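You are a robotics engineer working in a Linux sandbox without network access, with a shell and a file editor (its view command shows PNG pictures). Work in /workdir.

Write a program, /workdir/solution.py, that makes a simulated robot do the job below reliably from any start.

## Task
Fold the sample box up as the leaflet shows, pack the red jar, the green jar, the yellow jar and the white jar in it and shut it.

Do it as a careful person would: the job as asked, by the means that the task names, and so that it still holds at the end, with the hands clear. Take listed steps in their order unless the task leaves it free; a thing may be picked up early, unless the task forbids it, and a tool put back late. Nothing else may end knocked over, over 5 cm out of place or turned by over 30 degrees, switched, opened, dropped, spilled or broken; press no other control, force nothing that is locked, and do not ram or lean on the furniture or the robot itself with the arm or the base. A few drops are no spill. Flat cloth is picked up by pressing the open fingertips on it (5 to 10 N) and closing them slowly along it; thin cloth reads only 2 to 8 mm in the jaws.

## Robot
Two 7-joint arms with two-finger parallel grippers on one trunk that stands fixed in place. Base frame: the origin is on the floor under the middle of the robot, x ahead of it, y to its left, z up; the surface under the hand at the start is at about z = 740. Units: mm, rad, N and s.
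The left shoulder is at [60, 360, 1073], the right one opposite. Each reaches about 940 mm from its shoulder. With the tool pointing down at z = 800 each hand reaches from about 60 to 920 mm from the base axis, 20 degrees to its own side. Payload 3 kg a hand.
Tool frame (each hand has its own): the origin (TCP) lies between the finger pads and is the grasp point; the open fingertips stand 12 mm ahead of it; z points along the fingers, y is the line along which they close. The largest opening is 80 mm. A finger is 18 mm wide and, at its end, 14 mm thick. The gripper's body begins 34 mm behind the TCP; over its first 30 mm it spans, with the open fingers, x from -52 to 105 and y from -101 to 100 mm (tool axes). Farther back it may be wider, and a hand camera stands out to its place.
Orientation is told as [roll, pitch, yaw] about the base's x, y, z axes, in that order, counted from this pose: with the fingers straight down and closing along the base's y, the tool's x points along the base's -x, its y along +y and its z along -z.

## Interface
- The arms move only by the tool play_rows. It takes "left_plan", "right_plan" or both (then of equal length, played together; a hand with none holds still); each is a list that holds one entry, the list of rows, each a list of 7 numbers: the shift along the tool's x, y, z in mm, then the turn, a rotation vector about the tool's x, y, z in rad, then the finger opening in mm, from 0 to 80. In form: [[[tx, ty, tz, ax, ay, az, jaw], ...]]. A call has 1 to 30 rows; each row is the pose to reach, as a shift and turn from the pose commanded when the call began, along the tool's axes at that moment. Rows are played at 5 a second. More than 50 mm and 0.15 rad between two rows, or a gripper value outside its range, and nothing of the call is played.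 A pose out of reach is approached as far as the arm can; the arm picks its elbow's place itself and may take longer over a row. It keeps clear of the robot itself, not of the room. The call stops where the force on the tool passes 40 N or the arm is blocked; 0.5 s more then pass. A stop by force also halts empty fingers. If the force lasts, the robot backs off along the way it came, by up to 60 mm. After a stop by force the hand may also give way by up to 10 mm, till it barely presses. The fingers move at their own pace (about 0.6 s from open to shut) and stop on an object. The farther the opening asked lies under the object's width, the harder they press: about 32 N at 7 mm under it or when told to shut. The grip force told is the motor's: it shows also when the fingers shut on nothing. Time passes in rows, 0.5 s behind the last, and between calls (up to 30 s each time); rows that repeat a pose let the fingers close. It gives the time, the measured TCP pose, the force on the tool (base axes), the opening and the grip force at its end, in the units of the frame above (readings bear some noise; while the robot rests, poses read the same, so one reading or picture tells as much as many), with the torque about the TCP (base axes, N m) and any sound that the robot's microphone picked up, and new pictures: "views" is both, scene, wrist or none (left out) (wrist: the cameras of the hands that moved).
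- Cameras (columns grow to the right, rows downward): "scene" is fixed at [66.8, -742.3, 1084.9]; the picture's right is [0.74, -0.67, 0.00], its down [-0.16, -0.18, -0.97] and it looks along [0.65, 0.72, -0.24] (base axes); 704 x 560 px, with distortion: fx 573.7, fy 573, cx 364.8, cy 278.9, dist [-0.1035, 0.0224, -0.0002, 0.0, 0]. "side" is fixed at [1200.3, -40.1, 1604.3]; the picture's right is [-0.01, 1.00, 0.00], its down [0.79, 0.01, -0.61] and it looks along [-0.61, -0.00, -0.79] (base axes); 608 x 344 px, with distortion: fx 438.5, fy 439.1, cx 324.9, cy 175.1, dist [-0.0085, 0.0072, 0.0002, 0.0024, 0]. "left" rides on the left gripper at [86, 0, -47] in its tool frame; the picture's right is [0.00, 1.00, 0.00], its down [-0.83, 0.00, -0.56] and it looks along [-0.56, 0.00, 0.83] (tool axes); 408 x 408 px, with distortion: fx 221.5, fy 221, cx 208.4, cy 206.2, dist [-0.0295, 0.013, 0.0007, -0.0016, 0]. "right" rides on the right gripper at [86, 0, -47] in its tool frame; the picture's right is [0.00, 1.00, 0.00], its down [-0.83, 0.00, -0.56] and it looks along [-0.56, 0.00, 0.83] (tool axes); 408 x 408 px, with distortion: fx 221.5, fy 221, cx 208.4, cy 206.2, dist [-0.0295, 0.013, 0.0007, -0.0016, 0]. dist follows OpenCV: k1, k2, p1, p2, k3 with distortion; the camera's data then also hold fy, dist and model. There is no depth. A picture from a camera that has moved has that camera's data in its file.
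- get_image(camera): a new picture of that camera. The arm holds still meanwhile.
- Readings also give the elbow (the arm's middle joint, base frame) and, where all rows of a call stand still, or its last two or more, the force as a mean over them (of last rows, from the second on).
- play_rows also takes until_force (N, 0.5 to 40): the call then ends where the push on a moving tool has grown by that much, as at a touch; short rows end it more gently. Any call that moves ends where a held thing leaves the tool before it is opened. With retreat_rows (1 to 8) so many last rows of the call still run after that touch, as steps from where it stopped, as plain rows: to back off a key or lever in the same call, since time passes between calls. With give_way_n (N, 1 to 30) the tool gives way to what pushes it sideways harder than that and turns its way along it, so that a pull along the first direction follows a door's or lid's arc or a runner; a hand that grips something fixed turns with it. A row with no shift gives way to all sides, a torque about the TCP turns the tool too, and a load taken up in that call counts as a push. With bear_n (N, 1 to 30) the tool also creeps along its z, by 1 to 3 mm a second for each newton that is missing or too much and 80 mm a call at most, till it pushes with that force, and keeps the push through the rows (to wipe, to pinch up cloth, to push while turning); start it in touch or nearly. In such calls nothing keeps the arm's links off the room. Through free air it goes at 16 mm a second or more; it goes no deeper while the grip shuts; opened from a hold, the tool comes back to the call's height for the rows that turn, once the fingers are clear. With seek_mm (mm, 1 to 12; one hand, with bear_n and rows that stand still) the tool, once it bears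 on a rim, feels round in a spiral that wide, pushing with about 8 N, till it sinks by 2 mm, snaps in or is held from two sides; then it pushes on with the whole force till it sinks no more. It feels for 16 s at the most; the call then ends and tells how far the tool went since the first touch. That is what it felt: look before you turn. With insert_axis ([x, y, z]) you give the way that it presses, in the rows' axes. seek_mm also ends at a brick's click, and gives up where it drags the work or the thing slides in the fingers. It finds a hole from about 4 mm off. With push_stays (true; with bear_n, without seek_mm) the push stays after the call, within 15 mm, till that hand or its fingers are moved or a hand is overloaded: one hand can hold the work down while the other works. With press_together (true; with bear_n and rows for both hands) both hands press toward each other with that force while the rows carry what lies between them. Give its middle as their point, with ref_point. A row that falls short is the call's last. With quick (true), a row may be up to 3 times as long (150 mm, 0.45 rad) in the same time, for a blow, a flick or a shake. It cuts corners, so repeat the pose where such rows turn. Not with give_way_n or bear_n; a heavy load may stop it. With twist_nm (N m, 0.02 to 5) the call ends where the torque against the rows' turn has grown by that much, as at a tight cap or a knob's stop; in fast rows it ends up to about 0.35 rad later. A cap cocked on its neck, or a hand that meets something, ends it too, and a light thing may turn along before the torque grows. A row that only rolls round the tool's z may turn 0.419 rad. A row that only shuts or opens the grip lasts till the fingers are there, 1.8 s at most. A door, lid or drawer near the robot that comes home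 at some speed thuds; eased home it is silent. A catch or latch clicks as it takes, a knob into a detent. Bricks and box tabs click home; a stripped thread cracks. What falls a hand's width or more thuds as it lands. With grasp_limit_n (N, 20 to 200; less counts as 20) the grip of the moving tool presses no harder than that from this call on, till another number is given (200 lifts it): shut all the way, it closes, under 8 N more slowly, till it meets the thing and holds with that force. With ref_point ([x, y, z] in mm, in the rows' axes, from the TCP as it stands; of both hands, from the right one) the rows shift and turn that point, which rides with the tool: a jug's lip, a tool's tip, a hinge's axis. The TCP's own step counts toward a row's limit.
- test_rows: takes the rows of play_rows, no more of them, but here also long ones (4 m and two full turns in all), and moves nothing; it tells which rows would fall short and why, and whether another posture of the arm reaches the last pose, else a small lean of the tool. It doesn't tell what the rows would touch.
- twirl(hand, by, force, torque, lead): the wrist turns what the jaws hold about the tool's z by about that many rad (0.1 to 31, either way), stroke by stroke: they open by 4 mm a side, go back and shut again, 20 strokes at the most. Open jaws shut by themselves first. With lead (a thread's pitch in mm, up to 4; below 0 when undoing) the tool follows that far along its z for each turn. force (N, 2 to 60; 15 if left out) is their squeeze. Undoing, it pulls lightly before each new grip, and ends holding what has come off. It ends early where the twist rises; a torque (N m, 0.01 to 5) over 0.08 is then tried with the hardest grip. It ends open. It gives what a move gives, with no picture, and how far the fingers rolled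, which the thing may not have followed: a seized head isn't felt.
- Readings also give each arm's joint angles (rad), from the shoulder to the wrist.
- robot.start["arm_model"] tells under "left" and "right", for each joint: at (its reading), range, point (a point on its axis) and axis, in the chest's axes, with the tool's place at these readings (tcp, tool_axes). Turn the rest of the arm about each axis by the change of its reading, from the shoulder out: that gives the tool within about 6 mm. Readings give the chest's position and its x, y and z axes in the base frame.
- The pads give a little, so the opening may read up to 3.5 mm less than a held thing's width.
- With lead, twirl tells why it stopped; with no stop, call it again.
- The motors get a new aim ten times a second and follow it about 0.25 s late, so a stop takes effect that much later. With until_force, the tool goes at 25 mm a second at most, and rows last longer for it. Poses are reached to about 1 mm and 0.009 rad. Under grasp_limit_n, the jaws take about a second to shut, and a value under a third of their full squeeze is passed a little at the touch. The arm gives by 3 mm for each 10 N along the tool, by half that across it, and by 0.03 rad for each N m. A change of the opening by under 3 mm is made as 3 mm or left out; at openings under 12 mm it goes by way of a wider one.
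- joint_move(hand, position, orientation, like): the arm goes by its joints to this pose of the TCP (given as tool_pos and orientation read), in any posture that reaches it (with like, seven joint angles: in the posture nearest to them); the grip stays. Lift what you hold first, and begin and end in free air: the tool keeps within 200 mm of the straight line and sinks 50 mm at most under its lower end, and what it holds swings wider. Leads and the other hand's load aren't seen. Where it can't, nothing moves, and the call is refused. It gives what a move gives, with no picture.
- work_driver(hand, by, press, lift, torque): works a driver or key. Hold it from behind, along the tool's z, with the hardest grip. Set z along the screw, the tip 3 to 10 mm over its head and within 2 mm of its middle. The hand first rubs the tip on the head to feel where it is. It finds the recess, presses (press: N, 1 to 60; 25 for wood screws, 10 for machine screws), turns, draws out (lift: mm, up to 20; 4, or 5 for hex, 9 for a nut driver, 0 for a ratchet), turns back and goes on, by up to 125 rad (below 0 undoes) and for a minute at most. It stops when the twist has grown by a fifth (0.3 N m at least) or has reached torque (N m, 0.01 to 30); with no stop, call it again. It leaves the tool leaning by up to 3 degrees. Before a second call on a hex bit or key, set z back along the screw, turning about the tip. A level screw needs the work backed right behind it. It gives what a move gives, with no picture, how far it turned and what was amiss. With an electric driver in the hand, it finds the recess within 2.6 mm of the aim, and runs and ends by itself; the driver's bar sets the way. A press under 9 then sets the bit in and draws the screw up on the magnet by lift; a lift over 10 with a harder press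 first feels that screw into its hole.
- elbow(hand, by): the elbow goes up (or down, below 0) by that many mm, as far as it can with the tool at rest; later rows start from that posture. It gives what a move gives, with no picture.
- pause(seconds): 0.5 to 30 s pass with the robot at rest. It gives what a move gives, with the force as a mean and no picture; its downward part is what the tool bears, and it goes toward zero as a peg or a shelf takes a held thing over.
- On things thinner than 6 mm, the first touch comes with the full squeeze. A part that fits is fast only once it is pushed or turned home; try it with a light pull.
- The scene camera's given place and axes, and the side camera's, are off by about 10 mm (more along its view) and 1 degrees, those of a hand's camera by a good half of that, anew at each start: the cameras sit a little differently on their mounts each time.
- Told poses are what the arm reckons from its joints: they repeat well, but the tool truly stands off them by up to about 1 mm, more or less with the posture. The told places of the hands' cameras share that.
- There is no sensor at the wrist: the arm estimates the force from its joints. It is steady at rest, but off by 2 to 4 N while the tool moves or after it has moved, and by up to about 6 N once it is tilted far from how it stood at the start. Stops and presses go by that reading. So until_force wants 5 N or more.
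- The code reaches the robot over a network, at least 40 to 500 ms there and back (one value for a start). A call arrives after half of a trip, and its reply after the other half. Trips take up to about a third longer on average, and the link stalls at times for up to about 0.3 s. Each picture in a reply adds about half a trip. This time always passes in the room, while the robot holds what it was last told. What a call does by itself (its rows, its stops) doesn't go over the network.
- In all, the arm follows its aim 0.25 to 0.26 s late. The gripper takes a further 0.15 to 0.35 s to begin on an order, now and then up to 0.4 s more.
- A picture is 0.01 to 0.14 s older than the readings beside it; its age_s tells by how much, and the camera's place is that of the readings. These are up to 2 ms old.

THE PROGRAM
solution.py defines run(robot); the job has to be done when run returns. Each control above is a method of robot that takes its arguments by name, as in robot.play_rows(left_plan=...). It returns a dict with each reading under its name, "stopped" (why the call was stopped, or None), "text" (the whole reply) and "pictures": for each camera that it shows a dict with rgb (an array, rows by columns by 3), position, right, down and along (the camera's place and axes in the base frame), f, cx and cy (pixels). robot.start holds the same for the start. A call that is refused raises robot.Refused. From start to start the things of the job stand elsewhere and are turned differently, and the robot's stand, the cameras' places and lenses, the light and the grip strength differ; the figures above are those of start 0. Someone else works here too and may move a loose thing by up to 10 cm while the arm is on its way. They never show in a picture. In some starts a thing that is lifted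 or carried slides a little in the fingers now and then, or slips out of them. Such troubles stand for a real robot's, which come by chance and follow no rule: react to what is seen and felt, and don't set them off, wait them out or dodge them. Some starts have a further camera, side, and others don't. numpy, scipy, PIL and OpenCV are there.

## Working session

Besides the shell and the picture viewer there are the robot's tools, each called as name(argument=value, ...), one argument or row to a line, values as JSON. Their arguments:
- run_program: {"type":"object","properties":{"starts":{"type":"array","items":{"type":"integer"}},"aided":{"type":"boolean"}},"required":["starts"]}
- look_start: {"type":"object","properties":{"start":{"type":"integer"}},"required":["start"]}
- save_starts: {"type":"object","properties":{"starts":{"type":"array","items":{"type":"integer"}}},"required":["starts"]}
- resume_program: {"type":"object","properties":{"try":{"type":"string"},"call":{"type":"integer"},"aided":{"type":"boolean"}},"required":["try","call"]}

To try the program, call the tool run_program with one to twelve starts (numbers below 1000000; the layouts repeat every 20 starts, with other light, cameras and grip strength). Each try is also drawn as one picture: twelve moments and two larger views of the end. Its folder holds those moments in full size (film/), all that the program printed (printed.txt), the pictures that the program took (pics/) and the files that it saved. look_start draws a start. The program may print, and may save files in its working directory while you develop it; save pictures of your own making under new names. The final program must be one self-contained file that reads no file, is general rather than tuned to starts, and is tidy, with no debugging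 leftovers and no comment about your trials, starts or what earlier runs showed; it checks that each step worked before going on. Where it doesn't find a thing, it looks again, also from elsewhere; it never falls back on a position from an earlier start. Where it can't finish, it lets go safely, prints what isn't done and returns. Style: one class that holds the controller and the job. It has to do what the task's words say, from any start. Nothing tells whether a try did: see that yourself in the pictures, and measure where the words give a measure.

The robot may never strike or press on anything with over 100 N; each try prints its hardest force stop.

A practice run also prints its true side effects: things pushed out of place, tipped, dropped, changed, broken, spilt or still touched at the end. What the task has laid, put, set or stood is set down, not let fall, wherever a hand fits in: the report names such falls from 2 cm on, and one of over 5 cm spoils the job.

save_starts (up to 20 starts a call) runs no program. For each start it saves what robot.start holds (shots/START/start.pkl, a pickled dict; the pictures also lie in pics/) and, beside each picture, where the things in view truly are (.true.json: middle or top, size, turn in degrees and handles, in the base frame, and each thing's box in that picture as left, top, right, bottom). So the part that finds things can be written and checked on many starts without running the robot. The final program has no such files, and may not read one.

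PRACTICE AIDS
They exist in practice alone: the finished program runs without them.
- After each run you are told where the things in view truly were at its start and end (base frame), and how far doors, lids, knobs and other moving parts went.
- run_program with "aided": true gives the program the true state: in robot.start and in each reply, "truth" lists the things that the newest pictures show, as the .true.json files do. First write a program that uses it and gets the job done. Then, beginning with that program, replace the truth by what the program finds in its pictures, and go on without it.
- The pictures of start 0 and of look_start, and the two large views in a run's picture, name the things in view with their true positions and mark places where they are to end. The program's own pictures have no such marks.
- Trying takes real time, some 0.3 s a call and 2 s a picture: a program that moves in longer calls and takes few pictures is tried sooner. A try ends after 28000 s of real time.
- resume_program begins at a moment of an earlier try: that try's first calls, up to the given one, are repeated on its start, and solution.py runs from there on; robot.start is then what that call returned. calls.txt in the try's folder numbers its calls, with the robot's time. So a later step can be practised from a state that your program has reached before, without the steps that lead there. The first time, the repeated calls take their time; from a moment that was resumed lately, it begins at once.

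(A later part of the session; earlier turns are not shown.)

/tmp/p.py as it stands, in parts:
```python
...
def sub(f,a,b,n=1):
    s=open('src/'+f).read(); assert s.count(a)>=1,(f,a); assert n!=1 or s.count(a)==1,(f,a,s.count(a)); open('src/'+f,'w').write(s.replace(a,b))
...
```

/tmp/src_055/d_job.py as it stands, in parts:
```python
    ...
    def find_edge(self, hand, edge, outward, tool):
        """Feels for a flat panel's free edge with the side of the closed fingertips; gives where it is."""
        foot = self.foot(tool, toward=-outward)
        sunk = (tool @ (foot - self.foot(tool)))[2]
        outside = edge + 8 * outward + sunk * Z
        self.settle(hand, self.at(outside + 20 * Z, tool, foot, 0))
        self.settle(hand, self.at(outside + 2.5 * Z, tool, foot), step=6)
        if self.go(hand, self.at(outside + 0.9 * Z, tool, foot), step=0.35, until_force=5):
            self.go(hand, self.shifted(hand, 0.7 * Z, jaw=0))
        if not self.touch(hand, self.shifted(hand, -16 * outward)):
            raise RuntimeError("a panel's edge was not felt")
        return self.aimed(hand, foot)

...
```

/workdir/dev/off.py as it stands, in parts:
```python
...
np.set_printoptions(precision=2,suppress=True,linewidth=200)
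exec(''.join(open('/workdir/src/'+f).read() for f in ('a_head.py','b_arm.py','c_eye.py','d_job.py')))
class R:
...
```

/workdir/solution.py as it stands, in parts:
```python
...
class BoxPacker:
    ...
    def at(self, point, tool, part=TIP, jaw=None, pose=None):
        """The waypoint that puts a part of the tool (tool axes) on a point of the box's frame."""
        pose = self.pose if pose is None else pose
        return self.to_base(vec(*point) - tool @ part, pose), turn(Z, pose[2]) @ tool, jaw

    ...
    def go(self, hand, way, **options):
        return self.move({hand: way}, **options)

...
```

run_program(
  starts=[31,32,33,34,35,36],
)

```text
start 31: the program ran to its end; ended at 895 s after 450 calls; force stops 0; side effects: none; picture: runs/055_start31/film.png
truly, at the start (base frame, mm): sample box middle [631.0, -44.0, 741.0], turned 153.0 degrees; red jar middle [652.0, 232.0, 755.0], turned 1.0 degrees; sample box inside top [631.0, -45.0, 743.0], turned 153.0 degrees; green jar middle [766.0, 241.0, 755.0], turned -53.0 degrees; yellow jar middle [740.0, 176.0, 755.0], turned 172.0 degrees; white jar middle [565.0, 218.0, 755.0], turned -131.0 degrees; sample box right back ear middle [484.0, -84.0, 741.0], turned to 0.0 degrees (shut 90.0, open 0.0); sample box back wall middle [585.0, -136.0, 741.0], turned to -0.0 degrees (shut 90.0, open 0.0); sample box right lid wing middle [447.0, -180.0, 741.0], turned to 0.0 degrees (shut 90.0, open 0.0); sample box lid middle [540.0, -223.0, 741.0], turned to 0.0 degrees (shut 90.0, open 0.0); sample box right side middle [531.0, 8.0, 741.0], turned to -0.0 degrees (shut 90.0, open 0.0); sample box lid flap middle [498.0, -306.0, 741.0], turned to 0.0 degrees (shut 90.0, open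 0.0); sample box left lid wing middle [630.0, -272.0, 741.0], turned to 0.0 degrees (shut 90.0, open 0.0); sample box left back ear middle [686.0, -186.0, 741.0], turned to 0.0 degrees (shut 90.0, open 0.0); sample box left side middle [732.0, -95.0, 741.0], turned to -0.0 degrees (shut 90.0, open 0.0); sample box right front ear middle [577.0, 99.0, 741.0], turned to -0.0 degrees (shut 90.0, open 0.0)
truly, at the end (base frame, mm): sample box middle [569.0, -70.0, 741.0], turned 180.0 degrees; red jar middle [600.0, -97.0, 758.0], turned -9.0 degrees; sample box inside top [569.0, -72.0, 743.0], turned 180.0 degrees; green jar middle [536.0, -96.0, 758.0], turned -63.0 degrees; yellow jar middle [600.0, -49.0, 758.0], turned 162.0 degrees; white jar middle [538.0, -48.0, 758.0], turned -141.0 degrees; sample box wall top middle [569.0, 3.0, 795.0], turned to 89.3 degrees (shut 90.0, open 0.0); sample box lid flap middle [569.0, -5.0, 777.0], turned to 88.9 degrees (shut 90.0, open 0.0); sample box front wall middle [569.0, 7.0, 768.0], turned to 89.5 degrees (shut 90.0, open 0.0); sample box inner wall middle [569.0, 0.0, 768.0], turned to 89.9 degrees (shut 90.0, open 0.0); sample box lid middle [569.0, -77.0, 797.0], turned to 90.6 degrees (shut 90.0, open 0.0); sample box right front ear middle [511.0, 3.0, 768.0], turned to 89.6 degrees (shut 90.0, open 0.0); sample box left front ear middle [626.0, 3.0, 768.0], turned to 89.6 degrees (shut 90.0, open 0.0); sample box right lid wing middle [487.0, -73.0, 777.0], turned to 91.4 degrees (shut 90.0, open 0.0); sample box left lid wing middle [650.0, -74.0, 777.0], turned to 92.0 degrees (shut 90.0, open 0.0); sample box right side middle [482.0, -70.0, 768.0], turned to 89.2 degrees (shut 90.0, open 0.0)
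truly, parts that move: sample box right back ear turns from 90 (shut) to 0 (open) degrees: 0 at the start, 0 to 147.4 on the way, 89.4 at the end; sample box back wall turns from 90 (shut) to 0 (open) degrees: -0 at the start, -0.5 to 90.5 on the way, 87.5 at the end; sample box right lid wing turns from 90 (shut) to 0 (open) degrees: 0 at the start, 0 to 155.2 on the way, 91.4 at the end; sample box lid turns from 90 (shut) to 0 (open) degrees: 0 at the start, -0.3 to 91 on the way, 90.6 at the end; sample box right side turns from 90 (shut) to 0 (open) degrees: -0 at the start, -0 to 129.5 on the way, 89.2 at the end; sample box lid flap turns from 90 (shut) to 0 (open) degrees: 0 at the start, 0 to 125.2 on the way, 88.9 at the end; sample box left lid wing turns from 90 (shut) to 0 (open) degrees: 0 at the start, 0 to 156.3 on the way, 92 at the end; sample box left back ear turns from 90 (shut) to 0 (open) degrees: 0 at the start, -0.7 to 147.6 on the way, 89.4 at the end
The box is folded, packed and shut.

start 32: the program ran to its end; ended at 900 s after 467 calls; force stops 0; side effects: none; picture: runs/055_start32/film.png
truly, at the start (base frame, mm): sample box middle [456.0, -41.0, 741.0], turned -153.0 degrees; red jar middle [440.0, 215.0, 755.0], turned 89.0 degrees; sample box inside top [457.0, -42.0, 743.0], turned -153.0 degrees; green jar middle [477.0, 291.0, 755.0], turned -154.0 degrees; yellow jar middle [627.0, 243.0, 755.0], turned 164.0 degrees; white jar middle [506.0, 169.0, 755.0], turned -151.0 degrees; sample box left back ear middle [603.0, -80.0, 741.0], turned to 0.0 degrees (shut 90.0, open 0.0); sample box left lid wing middle [641.0, -175.0, 741.0], turned to 0.0 degrees (shut 90.0, open 0.0); box leaflet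 middle [822.0, -88.0, 873.0], turned -102.0 degrees; sample box back wall middle [503.0, -133.0, 741.0], turned to -0.0 degrees (shut 90.0, open 0.0); sample box lid middle [548.0, -220.0, 741.0], turned to 0.0 degrees (shut 90.0, open 0.0); sample box left side middle [556.0, 11.0, 741.0], turned to -0.0 degrees (shut 90.0, open 0.0); sample box lid flap middle [591.0, -302.0, 741.0], turned to 0.0 degrees (shut 90.0, open 0.0); sample box right back ear middle [403.0, -184.0, 741.0], turned to 0.0 degrees (shut 90.0, open 0.0); sample box right lid wing middle [459.0, -269.0, 741.0], turned to 0.0 degrees (shut 90.0, open 0.0); sample box inner wall middle [381.0, 104.0, 741.0], turned to -0.0 degrees (shut 90.0, open 0.0)
truly, at the end (base frame, mm): sample box middle [504.0, -96.0, 741.0], turned 180.0 degrees; red jar middle [534.0, -122.0, 758.0], turned 79.0 degrees; sample box inside top [504.0, -98.0, 743.0], turned 180.0 degrees; green jar middle [470.0, -122.0, 758.0], turned -165.0 degrees; yellow jar middle [534.0, -73.0, 758.0], turned 155.0 degrees; white jar middle [470.0, -74.0, 758.0], turned -161.0 degrees; sample box wall top middle [504.0, -22.0, 795.0], turned to 89.7 degrees (shut 90.0, open 0.0); sample box lid flap middle [504.0, -31.0, 775.0], turned to 88.2 degrees (shut 90.0, open 0.0); sample box front wall middle [504.0, -19.0, 768.0], turned to 89.5 degrees (shut 90.0, open 0.0); sample box inner wall middle [504.0, -26.0, 768.0], turned to 89.5 degrees (shut 90.0, open 0.0); sample box lid middle [504.0, -103.0, 796.0], turned to 91.4 degrees (shut 90.0, open 0.0); sample box right front ear middle [446.0, -22.0, 768.0], turned to 89.6 degrees (shut 90.0, open 0.0); sample box left front ear middle [561.0, -23.0, 768.0], turned to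 89.6 degrees (shut 90.0, open 0.0); sample box right lid wing middle [422.0, -99.0, 776.0], turned to 91.6 degrees (shut 90.0, open 0.0); sample box left lid wing middle [585.0, -100.0, 776.0], turned to 93.4 degrees (shut 90.0, open 0.0); sample box right side middle [417.0, -96.0, 768.0], turned to 89.2 degrees (shut 90.0, open 0.0)
truly, parts that move: sample box left back ear turns from 90 (shut) to 0 (open) degrees: 0 at the start, -0.8 to 144.5 on the way, 89.4 at the end; sample box left lid wing turns from 90 (shut) to 0 (open) degrees: 0 at the start, 0 to 158.8 on the way, 93.4 at the end; sample box back wall turns from 90 (shut) to 0 (open) degrees: -0 at the start, -0.4 to 90.5 on the way, 87.6 at the end; sample box lid turns from 90 (shut) to 0 (open) degrees: 0 at the start, -0.2 to 91.4 on the way, 91.4 at the end; sample box left side turns from 90 (shut) to 0 (open) degrees: -0 at the start, -0 to 134.9 on the way, 89.2 at the end; sample box lid flap turns from 90 (shut) to 0 (open) degrees: 0 at the start, 0 to 126.5 on the way, 88.2 at the end; sample box right back ear turns from 90 (shut) to 0 (open) degrees: 0 at the start, 0 to 147.8 on the way, 89.4 at the end; sample box right lid wing turns from 90 (shut) to 0 (open) degrees: 0 at the start, 0 to 155.6 on the way, 91.6 at the end
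The box is folded, packed and shut.

start 33: the program ran to its end; ended at 940 s after 475 calls; force stops 0; side effects: none; picture: runs/055_start33/film.png
truly, at the start (base frame, mm): sample box middle [635.0, -113.0, 741.0], turned 151.0 degrees; red jar middle [763.0, 224.0, 755.0], turned 170.0 degrees; sample box inside top [634.0, -114.0, 743.0], turned 151.0 degrees; green jar middle [744.0, 118.0, 755.0], turned -105.0 degrees; yellow jar middle [580.0, 111.0, 755.0], turned 119.0 degrees; white jar middle [574.0, 303.0, 755.0], turned 40.0 degrees; sample box back wall middle [585.0, -203.0, 741.0], turned to -0.0 degrees (shut 90.0, open 0.0); sample box right back ear middle [486.0, -147.0, 741.0], turned to 0.0 degrees (shut 90.0, open 0.0); sample box right side middle [537.0, -57.0, 741.0], turned to -0.0 degrees (shut 90.0, open 0.0); sample box lid middle [537.0, -288.0, 741.0], turned to 0.0 degrees (shut 90.0, open 0.0); sample box right lid wing middle [446.0, -241.0, 741.0], turned to 0.0 degrees (shut 90.0, open 0.0); sample box left back ear middle [684.0, -258.0, 741.0], turned to 0.0 degrees (shut 90.0, open 0.0); sample box left side middle [734.0, -168.0, 741.0], turned to -0.0 degrees (shut 90.0, open 0.0); sample box front wall middle [686.0, -23.0, 741.0], turned to -0.0 degrees (shut 90.0, open 0.0); sample box left lid wing middle [624.0, -341.0, 741.0], turned to 0.0 degrees (shut 90.0, open 0.0); sample box right front ear middle [587.0, 32.0, 741.0], turned to -0.0 degrees (shut 90.0, open 0.0)
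truly, at the end (base frame, mm): sample box middle [569.0, -74.0, 741.0], turned -180.0 degrees; red jar middle [601.0, -101.0, 758.0], turned 160.0 degrees; sample box inside top [569.0, -76.0, 743.0], turned -180.0 degrees; green jar middle [537.0, -100.0, 758.0], turned -115.0 degrees; yellow jar middle [599.0, -53.0, 758.0], turned 109.0 degrees; white jar middle [537.0, -53.0, 758.0], turned 32.0 degrees; sample box wall top middle [568.0, -1.0, 794.0], turned to 91.1 degrees (shut 90.0, open 0.0); sample box lid flap middle [568.0, -9.0, 773.0], turned to 87.5 degrees (shut 90.0, open 0.0); sample box front wall middle [568.0, 3.0, 768.0], turned to 89.5 degrees (shut 90.0, open 0.0); sample box inner wall middle [568.0, -4.0, 768.0], turned to 88.1 degrees (shut 90.0, open 0.0); sample box right front ear middle [511.0, -1.0, 768.0], turned to 89.6 degrees (shut 90.0, open 0.0); sample box left front ear middle [626.0, 0.0, 768.0], turned to 89.6 degrees (shut 90.0, open 0.0); sample box lid middle [569.0, -81.0, 795.0], turned to 92.2 degrees (shut 90.0, open 0.0); sample box left lid wing middle [650.0, -77.0, 775.0], turned to 92.9 degrees (shut 90.0, open 0.0); sample box right lid wing middle [487.0, -78.0, 775.0], turned to 90.2 degrees (shut 90.0, open 0.0); sample box left side middle [655.0, -74.0, 768.0], turned to 89.3 degrees (shut 90.0, open 0.0)
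truly, parts that move: sample box back wall turns from 90 (shut) to 0 (open) degrees: -0 at the start, -2.1 to 90.5 on the way, 87.6 at the end; sample box right back ear turns from 90 (shut) to 0 (open) degrees: 0 at the start, 0 to 148.5 on the way, 89.4 at the end; sample box right side turns from 90 (shut) to 0 (open) degrees: -0 at the start, -0 to 129.7 on the way, 89.3 at the end; sample box lid turns from 90 (shut) to 0 (open) degrees: 0 at the start, -0.2 to 92.2 on the way, 92.2 at the end; sample box right lid wing turns from 90 (shut) to 0 (open) degrees: 0 at the start, 0 to 153 on the way, 90.2 at the end; sample box left back ear turns from 90 (shut) to 0 (open) degrees: 0 at the start, -1.2 to 145.5 on the way, 89.4 at the end; sample box left side turns from 90 (shut) to 0 (open) degrees: -0 at the start, -0 to 135.3 on the way, 89.3 at the end; sample box front wall turns from 90 (shut) to 0 (open) degrees: -0 at the start, -1.1 to 90.9 on the way, 89.5 at the end
The box is folded, packed and shut.

start 34: the program ran to its end; ended at 863 s after 448 calls; force stops 0; side effects: none; picture: runs/055_start34/film.png
truly, at the start (base frame, mm): sample box middle [560.0, -85.0, 741.0], turned -149.0 degrees; red jar middle [680.0, 245.0, 755.0], turned 152.0 degrees; sample box inside top [560.0, -86.0, 743.0], turned -149.0 degrees; green jar middle [580.0, 147.0, 755.0], turned 163.0 degrees; yellow jar middle [476.0, 247.0, 755.0], turned -89.0 degrees; white jar middle [558.0, 260.0, 755.0], turned -69.0 degrees; sample box right side middle [463.0, -144.0, 741.0], turned to -0.0 degrees (shut 90.0, open 0.0); sample box front wall middle [506.0, 3.0, 741.0], turned to -0.0 degrees (shut 90.0, open 0.0); sample box back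 wall middle [613.0, -173.0, 741.0], turned to -0.0 degrees (shut 90.0, open 0.0); sample box right front ear middle [410.0, -56.0, 741.0], turned to -0.0 degrees (shut 90.0, open 0.0); sample box wall top middle [490.0, 29.0, 741.0], turned to -0.0 degrees (shut 90.0, open 0.0); sample box right back ear middle [516.0, -231.0, 741.0], turned to 0.0 degrees (shut 90.0, open 0.0); sample box left side middle [656.0, -26.0, 741.0], turned to -0.0 degrees (shut 90.0, open 0.0); sample box inner wall middle [475.0, 54.0, 741.0], turned to -0.0 degrees (shut 90.0, open 0.0); sample box left front ear middle [603.0, 61.0, 741.0], turned to -0.0 degrees (shut 90.0, open 0.0); sample box left back ear middle [709.0, -114.0, 741.0], turned to 0.0 degrees (shut 90.0, open 0.0)
truly, at the end (base frame, mm): sample box middle [520.0, -113.0, 741.0], turned -179.0 degrees; red jar middle [551.0, -140.0, 758.0], turned 143.0 degrees; sample box inside top [520.0, -115.0, 743.0], turned -179.0 degrees; green jar middle [487.0, -140.0, 758.0], turned 161.0 degrees; yellow jar middle [551.0, -92.0, 758.0], turned -99.0 degrees; white jar middle [487.0, -92.0, 758.0], turned -79.0 degrees; sample box wall top middle [519.0, -40.0, 795.0], turned to 88.5 degrees (shut 90.0, open 0.0); sample box lid flap middle [519.0, -48.0, 777.0], turned to 88.7 degrees (shut 90.0, open 0.0); sample box front wall middle [519.0, -37.0, 768.0], turned to 89.5 degrees (shut 90.0, open 0.0); sample box inner wall middle [519.0, -44.0, 769.0], turned to 90.7 degrees (shut 90.0, open 0.0); sample box lid middle [520.0, -121.0, 797.0], turned to 90.8 degrees (shut 90.0, open 0.0); sample box right front ear middle [462.0, -41.0, 768.0], turned to 89.6 degrees (shut 90.0, open 0.0); sample box left front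 ear middle [577.0, -39.0, 768.0], turned to 89.6 degrees (shut 90.0, open 0.0); sample box right lid wing middle [439.0, -118.0, 776.0], turned to 91.6 degrees (shut 90.0, open 0.0); sample box left lid wing middle [601.0, -116.0, 776.0], turned to 92.3 degrees (shut 90.0, open 0.0); sample box right side middle [433.0, -114.0, 768.0], turned to 89.1 degrees (shut 90.0, open 0.0)
truly, parts that move: sample box right side turns from 90 (shut) to 0 (open) degrees: -0 at the start, -0 to 133 on the way, 89.1 at the end; sample box front wall turns from 90 (shut) to 0 (open) degrees: -0 at the start, -0.5 to 91.2 on the way, 89.5 at the end; sample box back wall turns from 90 (shut) to 0 (open) degrees: -0 at the start, -0.6 to 90.5 on the way, 87.5 at the end; sample box right front ear turns from 90 (shut) to 0 (open) degrees: -0 at the start, -0 to 147.9 on the way, 89.6 at the end; sample box wall top turns from 90 (shut) to 0 (open) degrees: -0 at the start, -0.4 to 94.2 on the way, 88.5 at the end; sample box right back ear turns from 90 (shut) to 0 (open) degrees: 0 at the start, 0 to 148.3 on the way, 89.4 at the end; sample box left side turns from 90 (shut) to 0 (open) degrees: -0 at the start, -0 to 132.1 on the way, 89.1 at the end; sample box inner wall turns from 90 (shut) to 0 (open) degrees: -0 at the start, -0.9 to 106.5 on the way, 90.7 at the end
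The box is folded, packed and shut.

start 35: the program ran to its end; ended at 1009 s after 486 calls; force stops 2, the hardest at 40 N; side effects: none; picture: runs/055_start35/film.png
truly, at the start (base frame, mm): sample box middle [579.0, -238.0, 741.0], turned -180.0 degrees; red jar middle [521.0, 209.0, 755.0], turned 123.0 degrees; sample box inside top [579.0, -240.0, 743.0], turned -180.0 degrees; green jar middle [452.0, 32.0, 755.0], turned 45.0 degrees; yellow jar middle [689.0, 45.0, 755.0], turned -128.0 degrees; white jar middle [623.0, 246.0, 755.0], turned -38.0 degrees; sample box left side middle [692.0, -237.0, 741.0], turned to -0.0 degrees (shut 90.0, open 0.0); sample box front wall middle [578.0, -135.0, 741.0], turned to -0.0 degrees (shut 90.0, open 0.0); sample box back wall middle [580.0, -341.0, 741.0], turned to -0.0 degrees (shut 90.0, open 0.0); sample box wall top middle [578.0, -105.0, 741.0], turned to -0.0 degrees (shut 90.0, open 0.0); sample box left front ear middle [691.0, -135.0, 741.0], turned to -0.0 degrees (shut 90.0, open 0.0); sample box right side middle [466.0, -239.0, 741.0], turned to -0.0 degrees (shut 90.0, open 0.0); sample box left back ear middle [693.0, -340.0, 741.0], turned to 0.0 degrees (shut 90.0, open 0.0); sample box inner wall middle [577.0, -75.0, 741.0], turned to -0.0 degrees (shut 90.0, open 0.0); sample box right front ear middle [465.0, -136.0, 741.0], turned to -0.0 degrees (shut 90.0, open 0.0); sample box right back ear middle [467.0, -341.0, 741.0], turned to 0.0 degrees (shut 90.0, open 0.0)
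truly, at the end (base frame, mm): sample box middle [522.0, -116.0, 741.0], turned -180.0 degrees; red jar middle [556.0, -142.0, 758.0], turned 114.0 degrees; sample box inside top [522.0, -118.0, 743.0], turned -180.0 degrees; green jar middle [492.0, -143.0, 758.0], turned 35.0 degrees; yellow jar middle [555.0, -95.0, 758.0], turned -137.0 degrees; white jar middle [492.0, -94.0, 758.0], turned -48.0 degrees; sample box wall top middle [522.0, -42.0, 795.0], turned to 89.4 degrees (shut 90.0, open 0.0); sample box lid flap middle [522.0, -51.0, 775.0], turned to 88.3 degrees (shut 90.0, open 0.0); sample box front wall middle [522.0, -39.0, 768.0], turned to 89.5 degrees (shut 90.0, open 0.0); sample box inner wall middle [522.0, -46.0, 768.0], turned to 89.8 degrees (shut 90.0, open 0.0); sample box lid middle [522.0, -123.0, 796.0], turned to 91.3 degrees (shut 90.0, open 0.0); sample box left front ear middle [579.0, -42.0, 768.0], turned to 89.6 degrees (shut 90.0, open 0.0); sample box right front ear middle [464.0, -43.0, 768.0], turned to 89.6 degrees (shut 90.0, open 0.0); sample box left lid wing middle [603.0, -119.0, 776.0], turned to 92.0 degrees (shut 90.0, open 0.0); sample box right lid wing middle [441.0, -120.0, 776.0], turned to 91.8 degrees (shut 90.0, open 0.0); sample box left side middle [609.0, -115.0, 768.0], turned to 89.2 degrees (shut 90.0, open 0.0)
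truly, parts that move: sample box left side turns from 90 (shut) to 0 (open) degrees: -0 at the start, -0 to 134.2 on the way, 89.2 at the end; sample box front wall turns from 90 (shut) to 0 (open) degrees: -0 at the start, -0.9 to 91 on the way, 89.5 at the end; sample box back wall turns from 90 (shut) to 0 (open) degrees: -0 at the start, -2.6 to 90.5 on the way, 87.6 at the end; sample box wall top turns from 90 (shut) to 0 (open) degrees: -0 at the start, -0.4 to 96.8 on the way, 89.4 at the end; sample box left front ear turns from 90 (shut) to 0 (open) degrees: -0 at the start, -0 to 146.1 on the way, 89.6 at the end; sample box right side turns from 90 (shut) to 0 (open) degrees: -0 at the start, -0 to 129.7 on the way, 89.1 at the end; sample box left back ear turns from 90 (shut) to 0 (open) degrees: 0 at the start, 0 to 146.3 on the way, 89.4 at the end; sample box inner wall turns from 90 (shut) to 0 (open) degrees: -0 at the start, -0.1 to 100.4 on the way, 89.8 at the end
The box is folded, packed and shut.

start 36: the program ran to its end; ended at 1035 s after 435 calls; force stops 0; side effects: none; picture: runs/055_start36/film.png
truly, at the start (base frame, mm): sample box middle [620.0, -8.0, 741.0], turned 179.0 degrees; red jar middle [430.0, 247.0, 755.0], turned -174.0 degrees; sample box inside top [620.0, -10.0, 743.0], turned 179.0 degrees; green jar middle [505.0, 216.0, 755.0], turned -179.0 degrees; yellow jar middle [624.0, 235.0, 755.0], turned -15.0 degrees; white jar middle [727.0, 222.0, 755.0], turned 96.0 degrees; sample box lid middle [617.0, -210.0, 741.0], turned to 0.0 degrees (shut 90.0, open 0.0); sample box back wall middle [619.0, -112.0, 741.0], turned to -0.0 degrees (shut 90.0, open 0.0); sample box right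 lid wing middle [515.0, -211.0, 741.0], turned to 0.0 degrees (shut 90.0, open 0.0); sample box right back ear middle [506.0, -109.0, 741.0], turned to 0.0 degrees (shut 90.0, open 0.0); sample box lid flap middle [616.0, -303.0, 741.0], turned to 0.0 degrees (shut 90.0, open 0.0); sample box left lid wing middle [719.0, -214.0, 741.0], turned to 0.0 degrees (shut 90.0, open 0.0); sample box left back ear middle [732.0, -112.0, 741.0], turned to 0.0 degrees (shut 90.0, open 0.0); sample box right side middle [507.0, -7.0, 741.0], turned to -0.0 degrees (shut 90.0, open 0.0); box leaflet middle [876.0, -180.0, 873.0], turned -86.0 degrees; sample box inner wall middle [622.0, 154.0, 741.0], turned to -0.0 degrees (shut 90.0, open 0.0)
truly, at the end (base frame, mm): sample box middle [527.0, -58.0, 741.0], turned -180.0 degrees; red jar middle [561.0, -83.0, 758.0], turned 176.0 degrees; sample box inside top [527.0, -59.0, 743.0], turned -180.0 degrees; green jar middle [497.0, -83.0, 758.0], turned 171.0 degrees; yellow jar middle [560.0, -34.0, 758.0], turned -24.0 degrees; white jar middle [497.0, -34.0, 758.0], turned 85.0 degrees; sample box wall top middle [526.0, 16.0, 795.0], turned to 89.6 degrees (shut 90.0, open 0.0); sample box lid flap middle [526.0, 8.0, 773.0], turned to 87.6 degrees (shut 90.0, open 0.0); sample box front wall middle [526.0, 19.0, 768.0], turned to 89.5 degrees (shut 90.0, open 0.0); sample box inner wall middle [526.0, 12.0, 768.0], turned to 89.7 degrees (shut 90.0, open 0.0); sample box left front ear middle [584.0, 16.0, 768.0], turned to 89.6 degrees (shut 90.0, open 0.0); sample box right front ear middle [469.0, 15.0, 768.0], turned to 89.6 degrees (shut 90.0, open 0.0); sample box lid middle [527.0, -65.0, 795.0], turned to 92.1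 degrees (shut 90.0, open 0.0); sample box left lid wing middle [608.0, -61.0, 774.0], turned to 92.9 degrees (shut 90.0, open 0.0); sample box right lid wing middle [446.0, -62.0, 774.0], turned to 92.6 degrees (shut 90.0, open 0.0); sample box left side middle [613.0, -57.0, 768.0], turned to 89.3 degrees (shut 90.0, open 0.0)
truly, parts that move: sample box lid turns from 90 (shut) to 0 (open) degrees: 0 at the start, -0.2 to 92.1 on the way, 92.1 at the end; sample box back wall turns from 90 (shut) to 0 (open) degrees: -0 at the start, -0.7 to 90.5 on the way, 87.7 at the end; sample box right lid wing turns from 90 (shut) to 0 (open) degrees: 0 at the start, 0 to 156.8 on the way, 92.6 at the end; sample box right back ear turns from 90 (shut) to 0 (open) degrees: 0 at the start, 0 to 149.1 on the way, 89.5 at the end; sample box lid flap turns from 90 (shut) to 0 (open) degrees: 0 at the start, 0 to 124.2 on the way, 87.6 at the end; sample box left lid wing turns from 90 (shut) to 0 (open) degrees: 0 at the start, 0 to 157.4 on the way, 92.9 at the end; sample box left back ear turns from 90 (shut) to 0 (open) degrees: 0 at the start, -0.1 to 147 on the way, 89.5 at the end; sample box right side turns from 90 (shut) to 0 (open) degrees: -0 at the start, -0 to 132.2 on the way, 89.2 at the end
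The box is folded, packed and shut.
```

```bash
cd /workdir && dev/S 055 | grep -v '^ *$' | cut -c1-520
```

```text
## 055_start31 qmin 0.81 err [0. 0. 0.] max [0 0 0]
    q0.95 (631,-43,153) edge 452 jars r(652,232) g(766,242) y(739,176) w(565,219) >(567,-88,180) >(567,-88,180) ns=28; fs=34; fs=79; ns=71; fs=76 ns=70 fbe=88 nbe=87; fs=75 ns=68 ffe=82 nfe=94; *click, click* >(532,-93,180) fw=91; >(567,-75,180) nw=93; fla=68; red green yellow white bac=85 lid=91; END 450 894s
## 055_start32 qmin 0.66 err [0. 0. 0.] max [0 0 0]
    q0.88 (455,-43,208) edge 300 jars r(440,212) g(476,289) y(625,242) w(506,166) >(518,-98,180) >(518,-98,180) ns=23; >(449,-98,180) fs=33; fs=79; >(518,-101,180) ns=79; fs=75 ns=74 fbe=87 nbe=87; fs=75 ns=75 ffe=87 nfe=89; *click, click* >(502,-97,180) fw=94; nw=90; fla=65; red green yellow white bac=85 lid=90; END 467 900s
## 055_start33 qmin 0.81 err [0. 0. 0.] max [0 0 0]
    q0.94 (635,-113,151) edge 452 jars r(763,224) g(744,118) y(580,110) w(574,302) green yellow >(567,-130,180) >(567,-130,180) ns=29; fs=35; fs=79; ns=72; fs=77 ns=69 fbe=87 nbe=87; fs=77 ns=69 ffe=87 nfe=95; *click, click* >(567,-75,180) fw=93; nw=90; fla=68; red green yellow white bac=86 lid=91; END 475 940s
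## 055_start34 qmin 0.8 err [0. 0. 0.] max [0 0 0]
    q0.97 (560,-85,211) edge 400 jars r(680,243) g(580,147) y(476,246) w(558,259) >(520,-118,180) >(520,-121,180) ns=31; fs=27; fs=78; ns=76; fs=74 ns=73 fbe=86 nbe=87; fs=74 ns=73 ffe=87 nfe=89; *click, click* fw=91; >(520,-117,180) nw=93; fla=67; red green yellow white bac=85 lid=91; END 448 862s
## 055_start35 qmin 0.87 err [0. 0. 0.] max [0 0 0]
    q0.92 (578,-239,181) edge 400 jars r(522,210) g(452,32) y(689,45) w(622,247) green >(520,-205,180) 
  [55] stop play<lift_edge<crease stopped in row 3 (left hand): the force on the tool passed its limit at 40 N (the r
  [64] stop play<bend<crease stopped in row 4 (left hand): the force on the tool passed its limit at 40 N (the readin
    ns=-0; 
  [73] AGAIN lift the near side 1: ns=32; >(520,-205,180) fs=30; fs=78; ns=76; fs=75 ns=72 fbe=87 nbe=87; fs=74 ns=71 ffe=88 nfe=91; *click, click* >(520,-117,180) fw=92; nw=91; fla=68; red green yellow white bac=86 lid=90; END 486 1008s
## 055_start36 qmin 0.87 err [0. 0. 0.] max [0 0 0]
    q0.90 (621,-7,179) edge 400 jars r(429,246) g(505,216) y(622,236) w(727,222) >(520,-55,180) ns=34; >(520,-55,180) fs=32; fs=78; ns=79; fs=75 ns=74 fbe=86 nbe=86; fs=75 ns=76 ffe=86 nfe=85; *click, click* fw=93; nw=93; fla=73; red green yellow white bac=85 lid=90; END 435 1034s
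```

View /workdir/runs/055_start35/film.png

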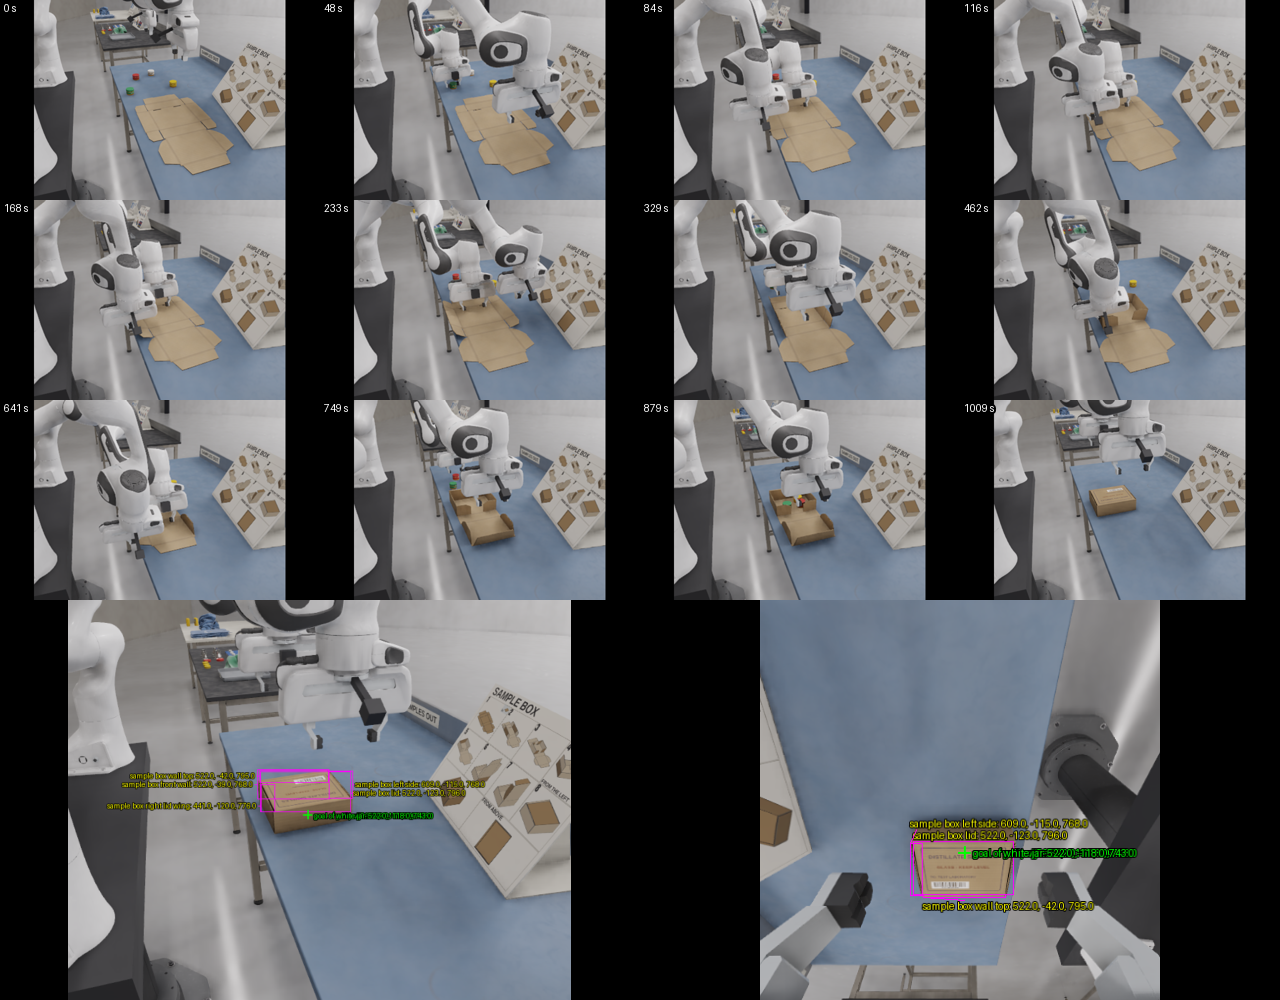

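```bash
cd /workdir && sed -n 40,72p runs/055_start35/trace.txt | cut -c1-260; cat /tmp/p.py
```

```text
40 None get_image photos<perch<look<look<slide   
41 None get_image photos<perch<look<look<slide   
42 71.7 play_rows play<hold<start_side L(-1.3,-53.8,42.1)F(0,1,1)w80q0.4 R(12.8,240.7,153.0)F(-1,0,-0)w80q0.1  
43 None get_image photos<check_unmoved<hold<start_side<a   
44 73.2 play_rows play<hold<start_side L(-1.0,-54.3,20.3)F(0,1,0)w80q0.4 R(12.8,240.6,152.9)F(-1,0,-0)w80q0.1  
45 76.3 play_rows play<hold<start_side L(-0.9,-54.3,17.2)F(-0,1,0)w80q0.4 R(12.8,240.6,153.0)F(-1,0,-0)w80q0.1 stopped in row 12 (left hand): the force on the tool changed by as much as was asked; the  
46 77.8 play_rows play<hold<start_side L(-0.9,-54.2,17.1)F(0,-0,4)w80q0.4 R(12.9,240.6,153.0)F(-1,0,-0)w80q0.1  
47 79.6 play_rows play<press<hold L(-1.6,-53.5,16.8)F(6,-5,22)w80q0.4 R(13.2,240.5,153.3)F(-2,0,-0)w80q0.1  
48 81.4 play_rows play<start_side<a L(-1.8,-53.3,16.7)F(5,-4,23)w80q0.4 R(150.3,111.8,113.1)F(0,2,-2)w0q0.2  
49 82.7 play_rows play<crease<start_side L(-1.8,-53.3,16.7)F(5,-3,23)w80q0.4 R(150.4,57.0,98.1)F(0,2,0)w0q0.3  
50 84.0 play_rows play<settle<find_edge L(-1.9,-53.2,16.8)F(5,-3,22)w80q0.4 R(162.4,47.7,35.7)F(-1,-1,-0)w0q0.4  
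51 85.7 play_rows play<settle<find_edge L(-1.9,-53.2,16.8)F(4,-3,22)w80q0.4 R(162.6,48.7,15.7)F(0,1,-1)w0q0.4  
52 87.3 play_rows play<find_edge<lift_edge L(-2.0,-53.2,16.8)F(5,-3,23)w80q0.4 R(161.9,48.7,15.1)F(-0,2,-0)w0q0.4  
53 90.4 play_rows play<touch<find_edge L(-2.6,-53.2,17.1)F(1,-0,23)w80q0.4 R(150.7,49.3,15.1)F(-0,1,-1)w0q0.4 stopped in row 12 (right hand): the force on the tool changed by as much as was asked; the 
54 92.0 play_rows play<touch<find_edge L(-2.8,-53.2,17.1)F(1,-0,23)w80q0.4 R(150.3,48.9,14.7)F(-0,-0,-1)w0q0.4 stopped in row 4 (right hand): the force on the tool changed by as much as was asked; the  
55 93.5 play_rows play<lift_edge<crease L(-3.7,-53.9,17.4)F(-0,2,-1)w80q0.4 R(148.5,49.6,14.3)F(-0,1,1)w0q0.4 stopped in row 3 (left hand): the force on the tool passed its limit at 40 N (the readings 
56 95.2 play_rows play<press L(-4.2,-52.9,16.9)F(5,-5,22)w80q0.4 R(149.0,49.5,14.6)F(0,1,0)w0q0.4  
57 101.5 play_rows play<lift_edge<crease L(-5.0,-52.3,16.9)F(5,-4,23)w80q0.4 R(134.1,48.8,43.6)F(1,0,-0)w0q0.3  
58 102.8 play_rows play<lift_edge<crease L(-5.0,-52.3,16.9)F(5,-5,22)w80q0.4 R(155.6,48.7,47.4)F(-1,1,-0)w0q0.3  
59 104.0 play_rows play<bend<crease L(-1.7,-53.5,16.9)F(4,-5,22)w80q0.4 R(161.2,48.8,88.6)F(1,1,-2)w0q0.3  
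60 105.1 play_rows play<bend<crease L(-1.7,-53.4,16.9)F(4,-2,21)w80q0.4 R(160.4,48.2,35.9)F(-1,-0,0)w0q0.3  
61 106.4 play_rows play<bend<crease L(-1.7,-53.4,16.9)F(4,-4,23)w80q0.4 R(160.9,48.5,15.9)F(-0,0,0)w0q0.4  
62 109.7 play_rows play<touch<bend L(-1.9,-53.3,16.9)F(3,-3,22)w80q0.4 R(149.6,48.6,15.6)F(1,2,0)w0q0.3 stopped in row 13 (right hand): the force on the tool changed by as much as was asked; the 
63 111.2 play_rows play<touch<bend L(-2.1,-53.2,16.9)F(3,-3,21)w80q0.4 R(149.2,48.8,15.7)F(1,1,-1)w0q0.3 stopped in row 4 (right hand): the force on the tool changed by as much as was asked; the  
64 112.6 play_rows play<bend<crease L(-2.3,-53.1,17.3)F(1,1,3)w80q0.4 R(146.7,49.3,18.6)F(-0,1,-1)w0q0.3 stopped in row 4 (left hand): the force on the tool passed its limit at 40 N (the readings 
65 114.4 play_rows play<press L(-3.9,-51.9,16.8)F(4,-3,22)w80q0.4 R(147.1,49.1,18.7)F(-0,1,-1)w0q0.3  
66 116.1 play_rows play<bend<crease L(-4.0,-51.8,16.8)F(4,-3,21)w80q0.4 R(124.0,48.6,48.3)F(-1,1,1)w0q0.2  
67 120.8 pause wait<bend<crease<start_side<a L(-4.1,-51.7,16.8)F(4,-3,21)w80q0.4 R(123.4,49.1,48.6)F(-1,1,0)w0q0.2  
68 122.7 play_rows play<bend<crease L(-4.2,-51.7,16.8)F(4,-3,22)w80q0.4 R(143.1,49.0,24.7)F(1,1,-0)w0q0.3  
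69 123.8 play_rows play<bend<crease L(-4.2,-51.7,16.8)F(2,-2,20)w80q0.4 R(149.2,48.9,68.9)F(-1,1,0)w0q0.2  
70 125.7 play_rows play<rise<perch<look L(-2.5,-52.4,139.6)F(-1,2,-3)w80q0.5 R(149.1,49.5,151.3)F(-1,1,-1)w0q0.2  
71 128.0 play_rows play<perch<look<look L(-0.4,-130.5,152.3)F(-1,1,-0)w80q0.4 R(0.2,245.8,151.1)F(-0,1,0)w80q0.0  
72 None get_image photos<perch<look<look<succeeds   
import re
def sub(f,a,b,n=1):
    s=open('src/'+f).read(); assert s.count(a)>=1,(f,a); assert n!=1 or s.count(a)==1,(f,a,s.count(a)); open('src/'+f,'w').write(s.replace(a,b))
def between(f,a,b,new):
    s=open('src/'+f).read(); i=s.index(a); j=s.index(b,i); open('src/'+f,'w').write(s[:i]+new+s[j:])
```

```bash
cd /workdir && python3 - <<'E'
import sys; sys.path.insert(0,'/tmp')
from p import *
sub('d_job.py',"""        if self.go(hand, self.at(outside + 0.9 * Z, tool, foot), step=0.35, until_force=5):""",
"""        clearance = 1.0 if tool[2, 2] < -0.99 else 1.5      # a leaning fingertip sags toward the table
        if self.go(hand, self.at(outside + clearance * Z, tool, foot), step=0.35, until_force=5):""")
E
dev/mk; grep -n "clearance" solution.py
```

```text
776:        clearance = 1.0 if tool[2, 2] < -0.99 else 1.5      # a leaning fingertip sags toward the table
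777:        if self.go(hand, self.at(outside + clearance * Z, tool, foot), step=0.35, until_force=5):
```

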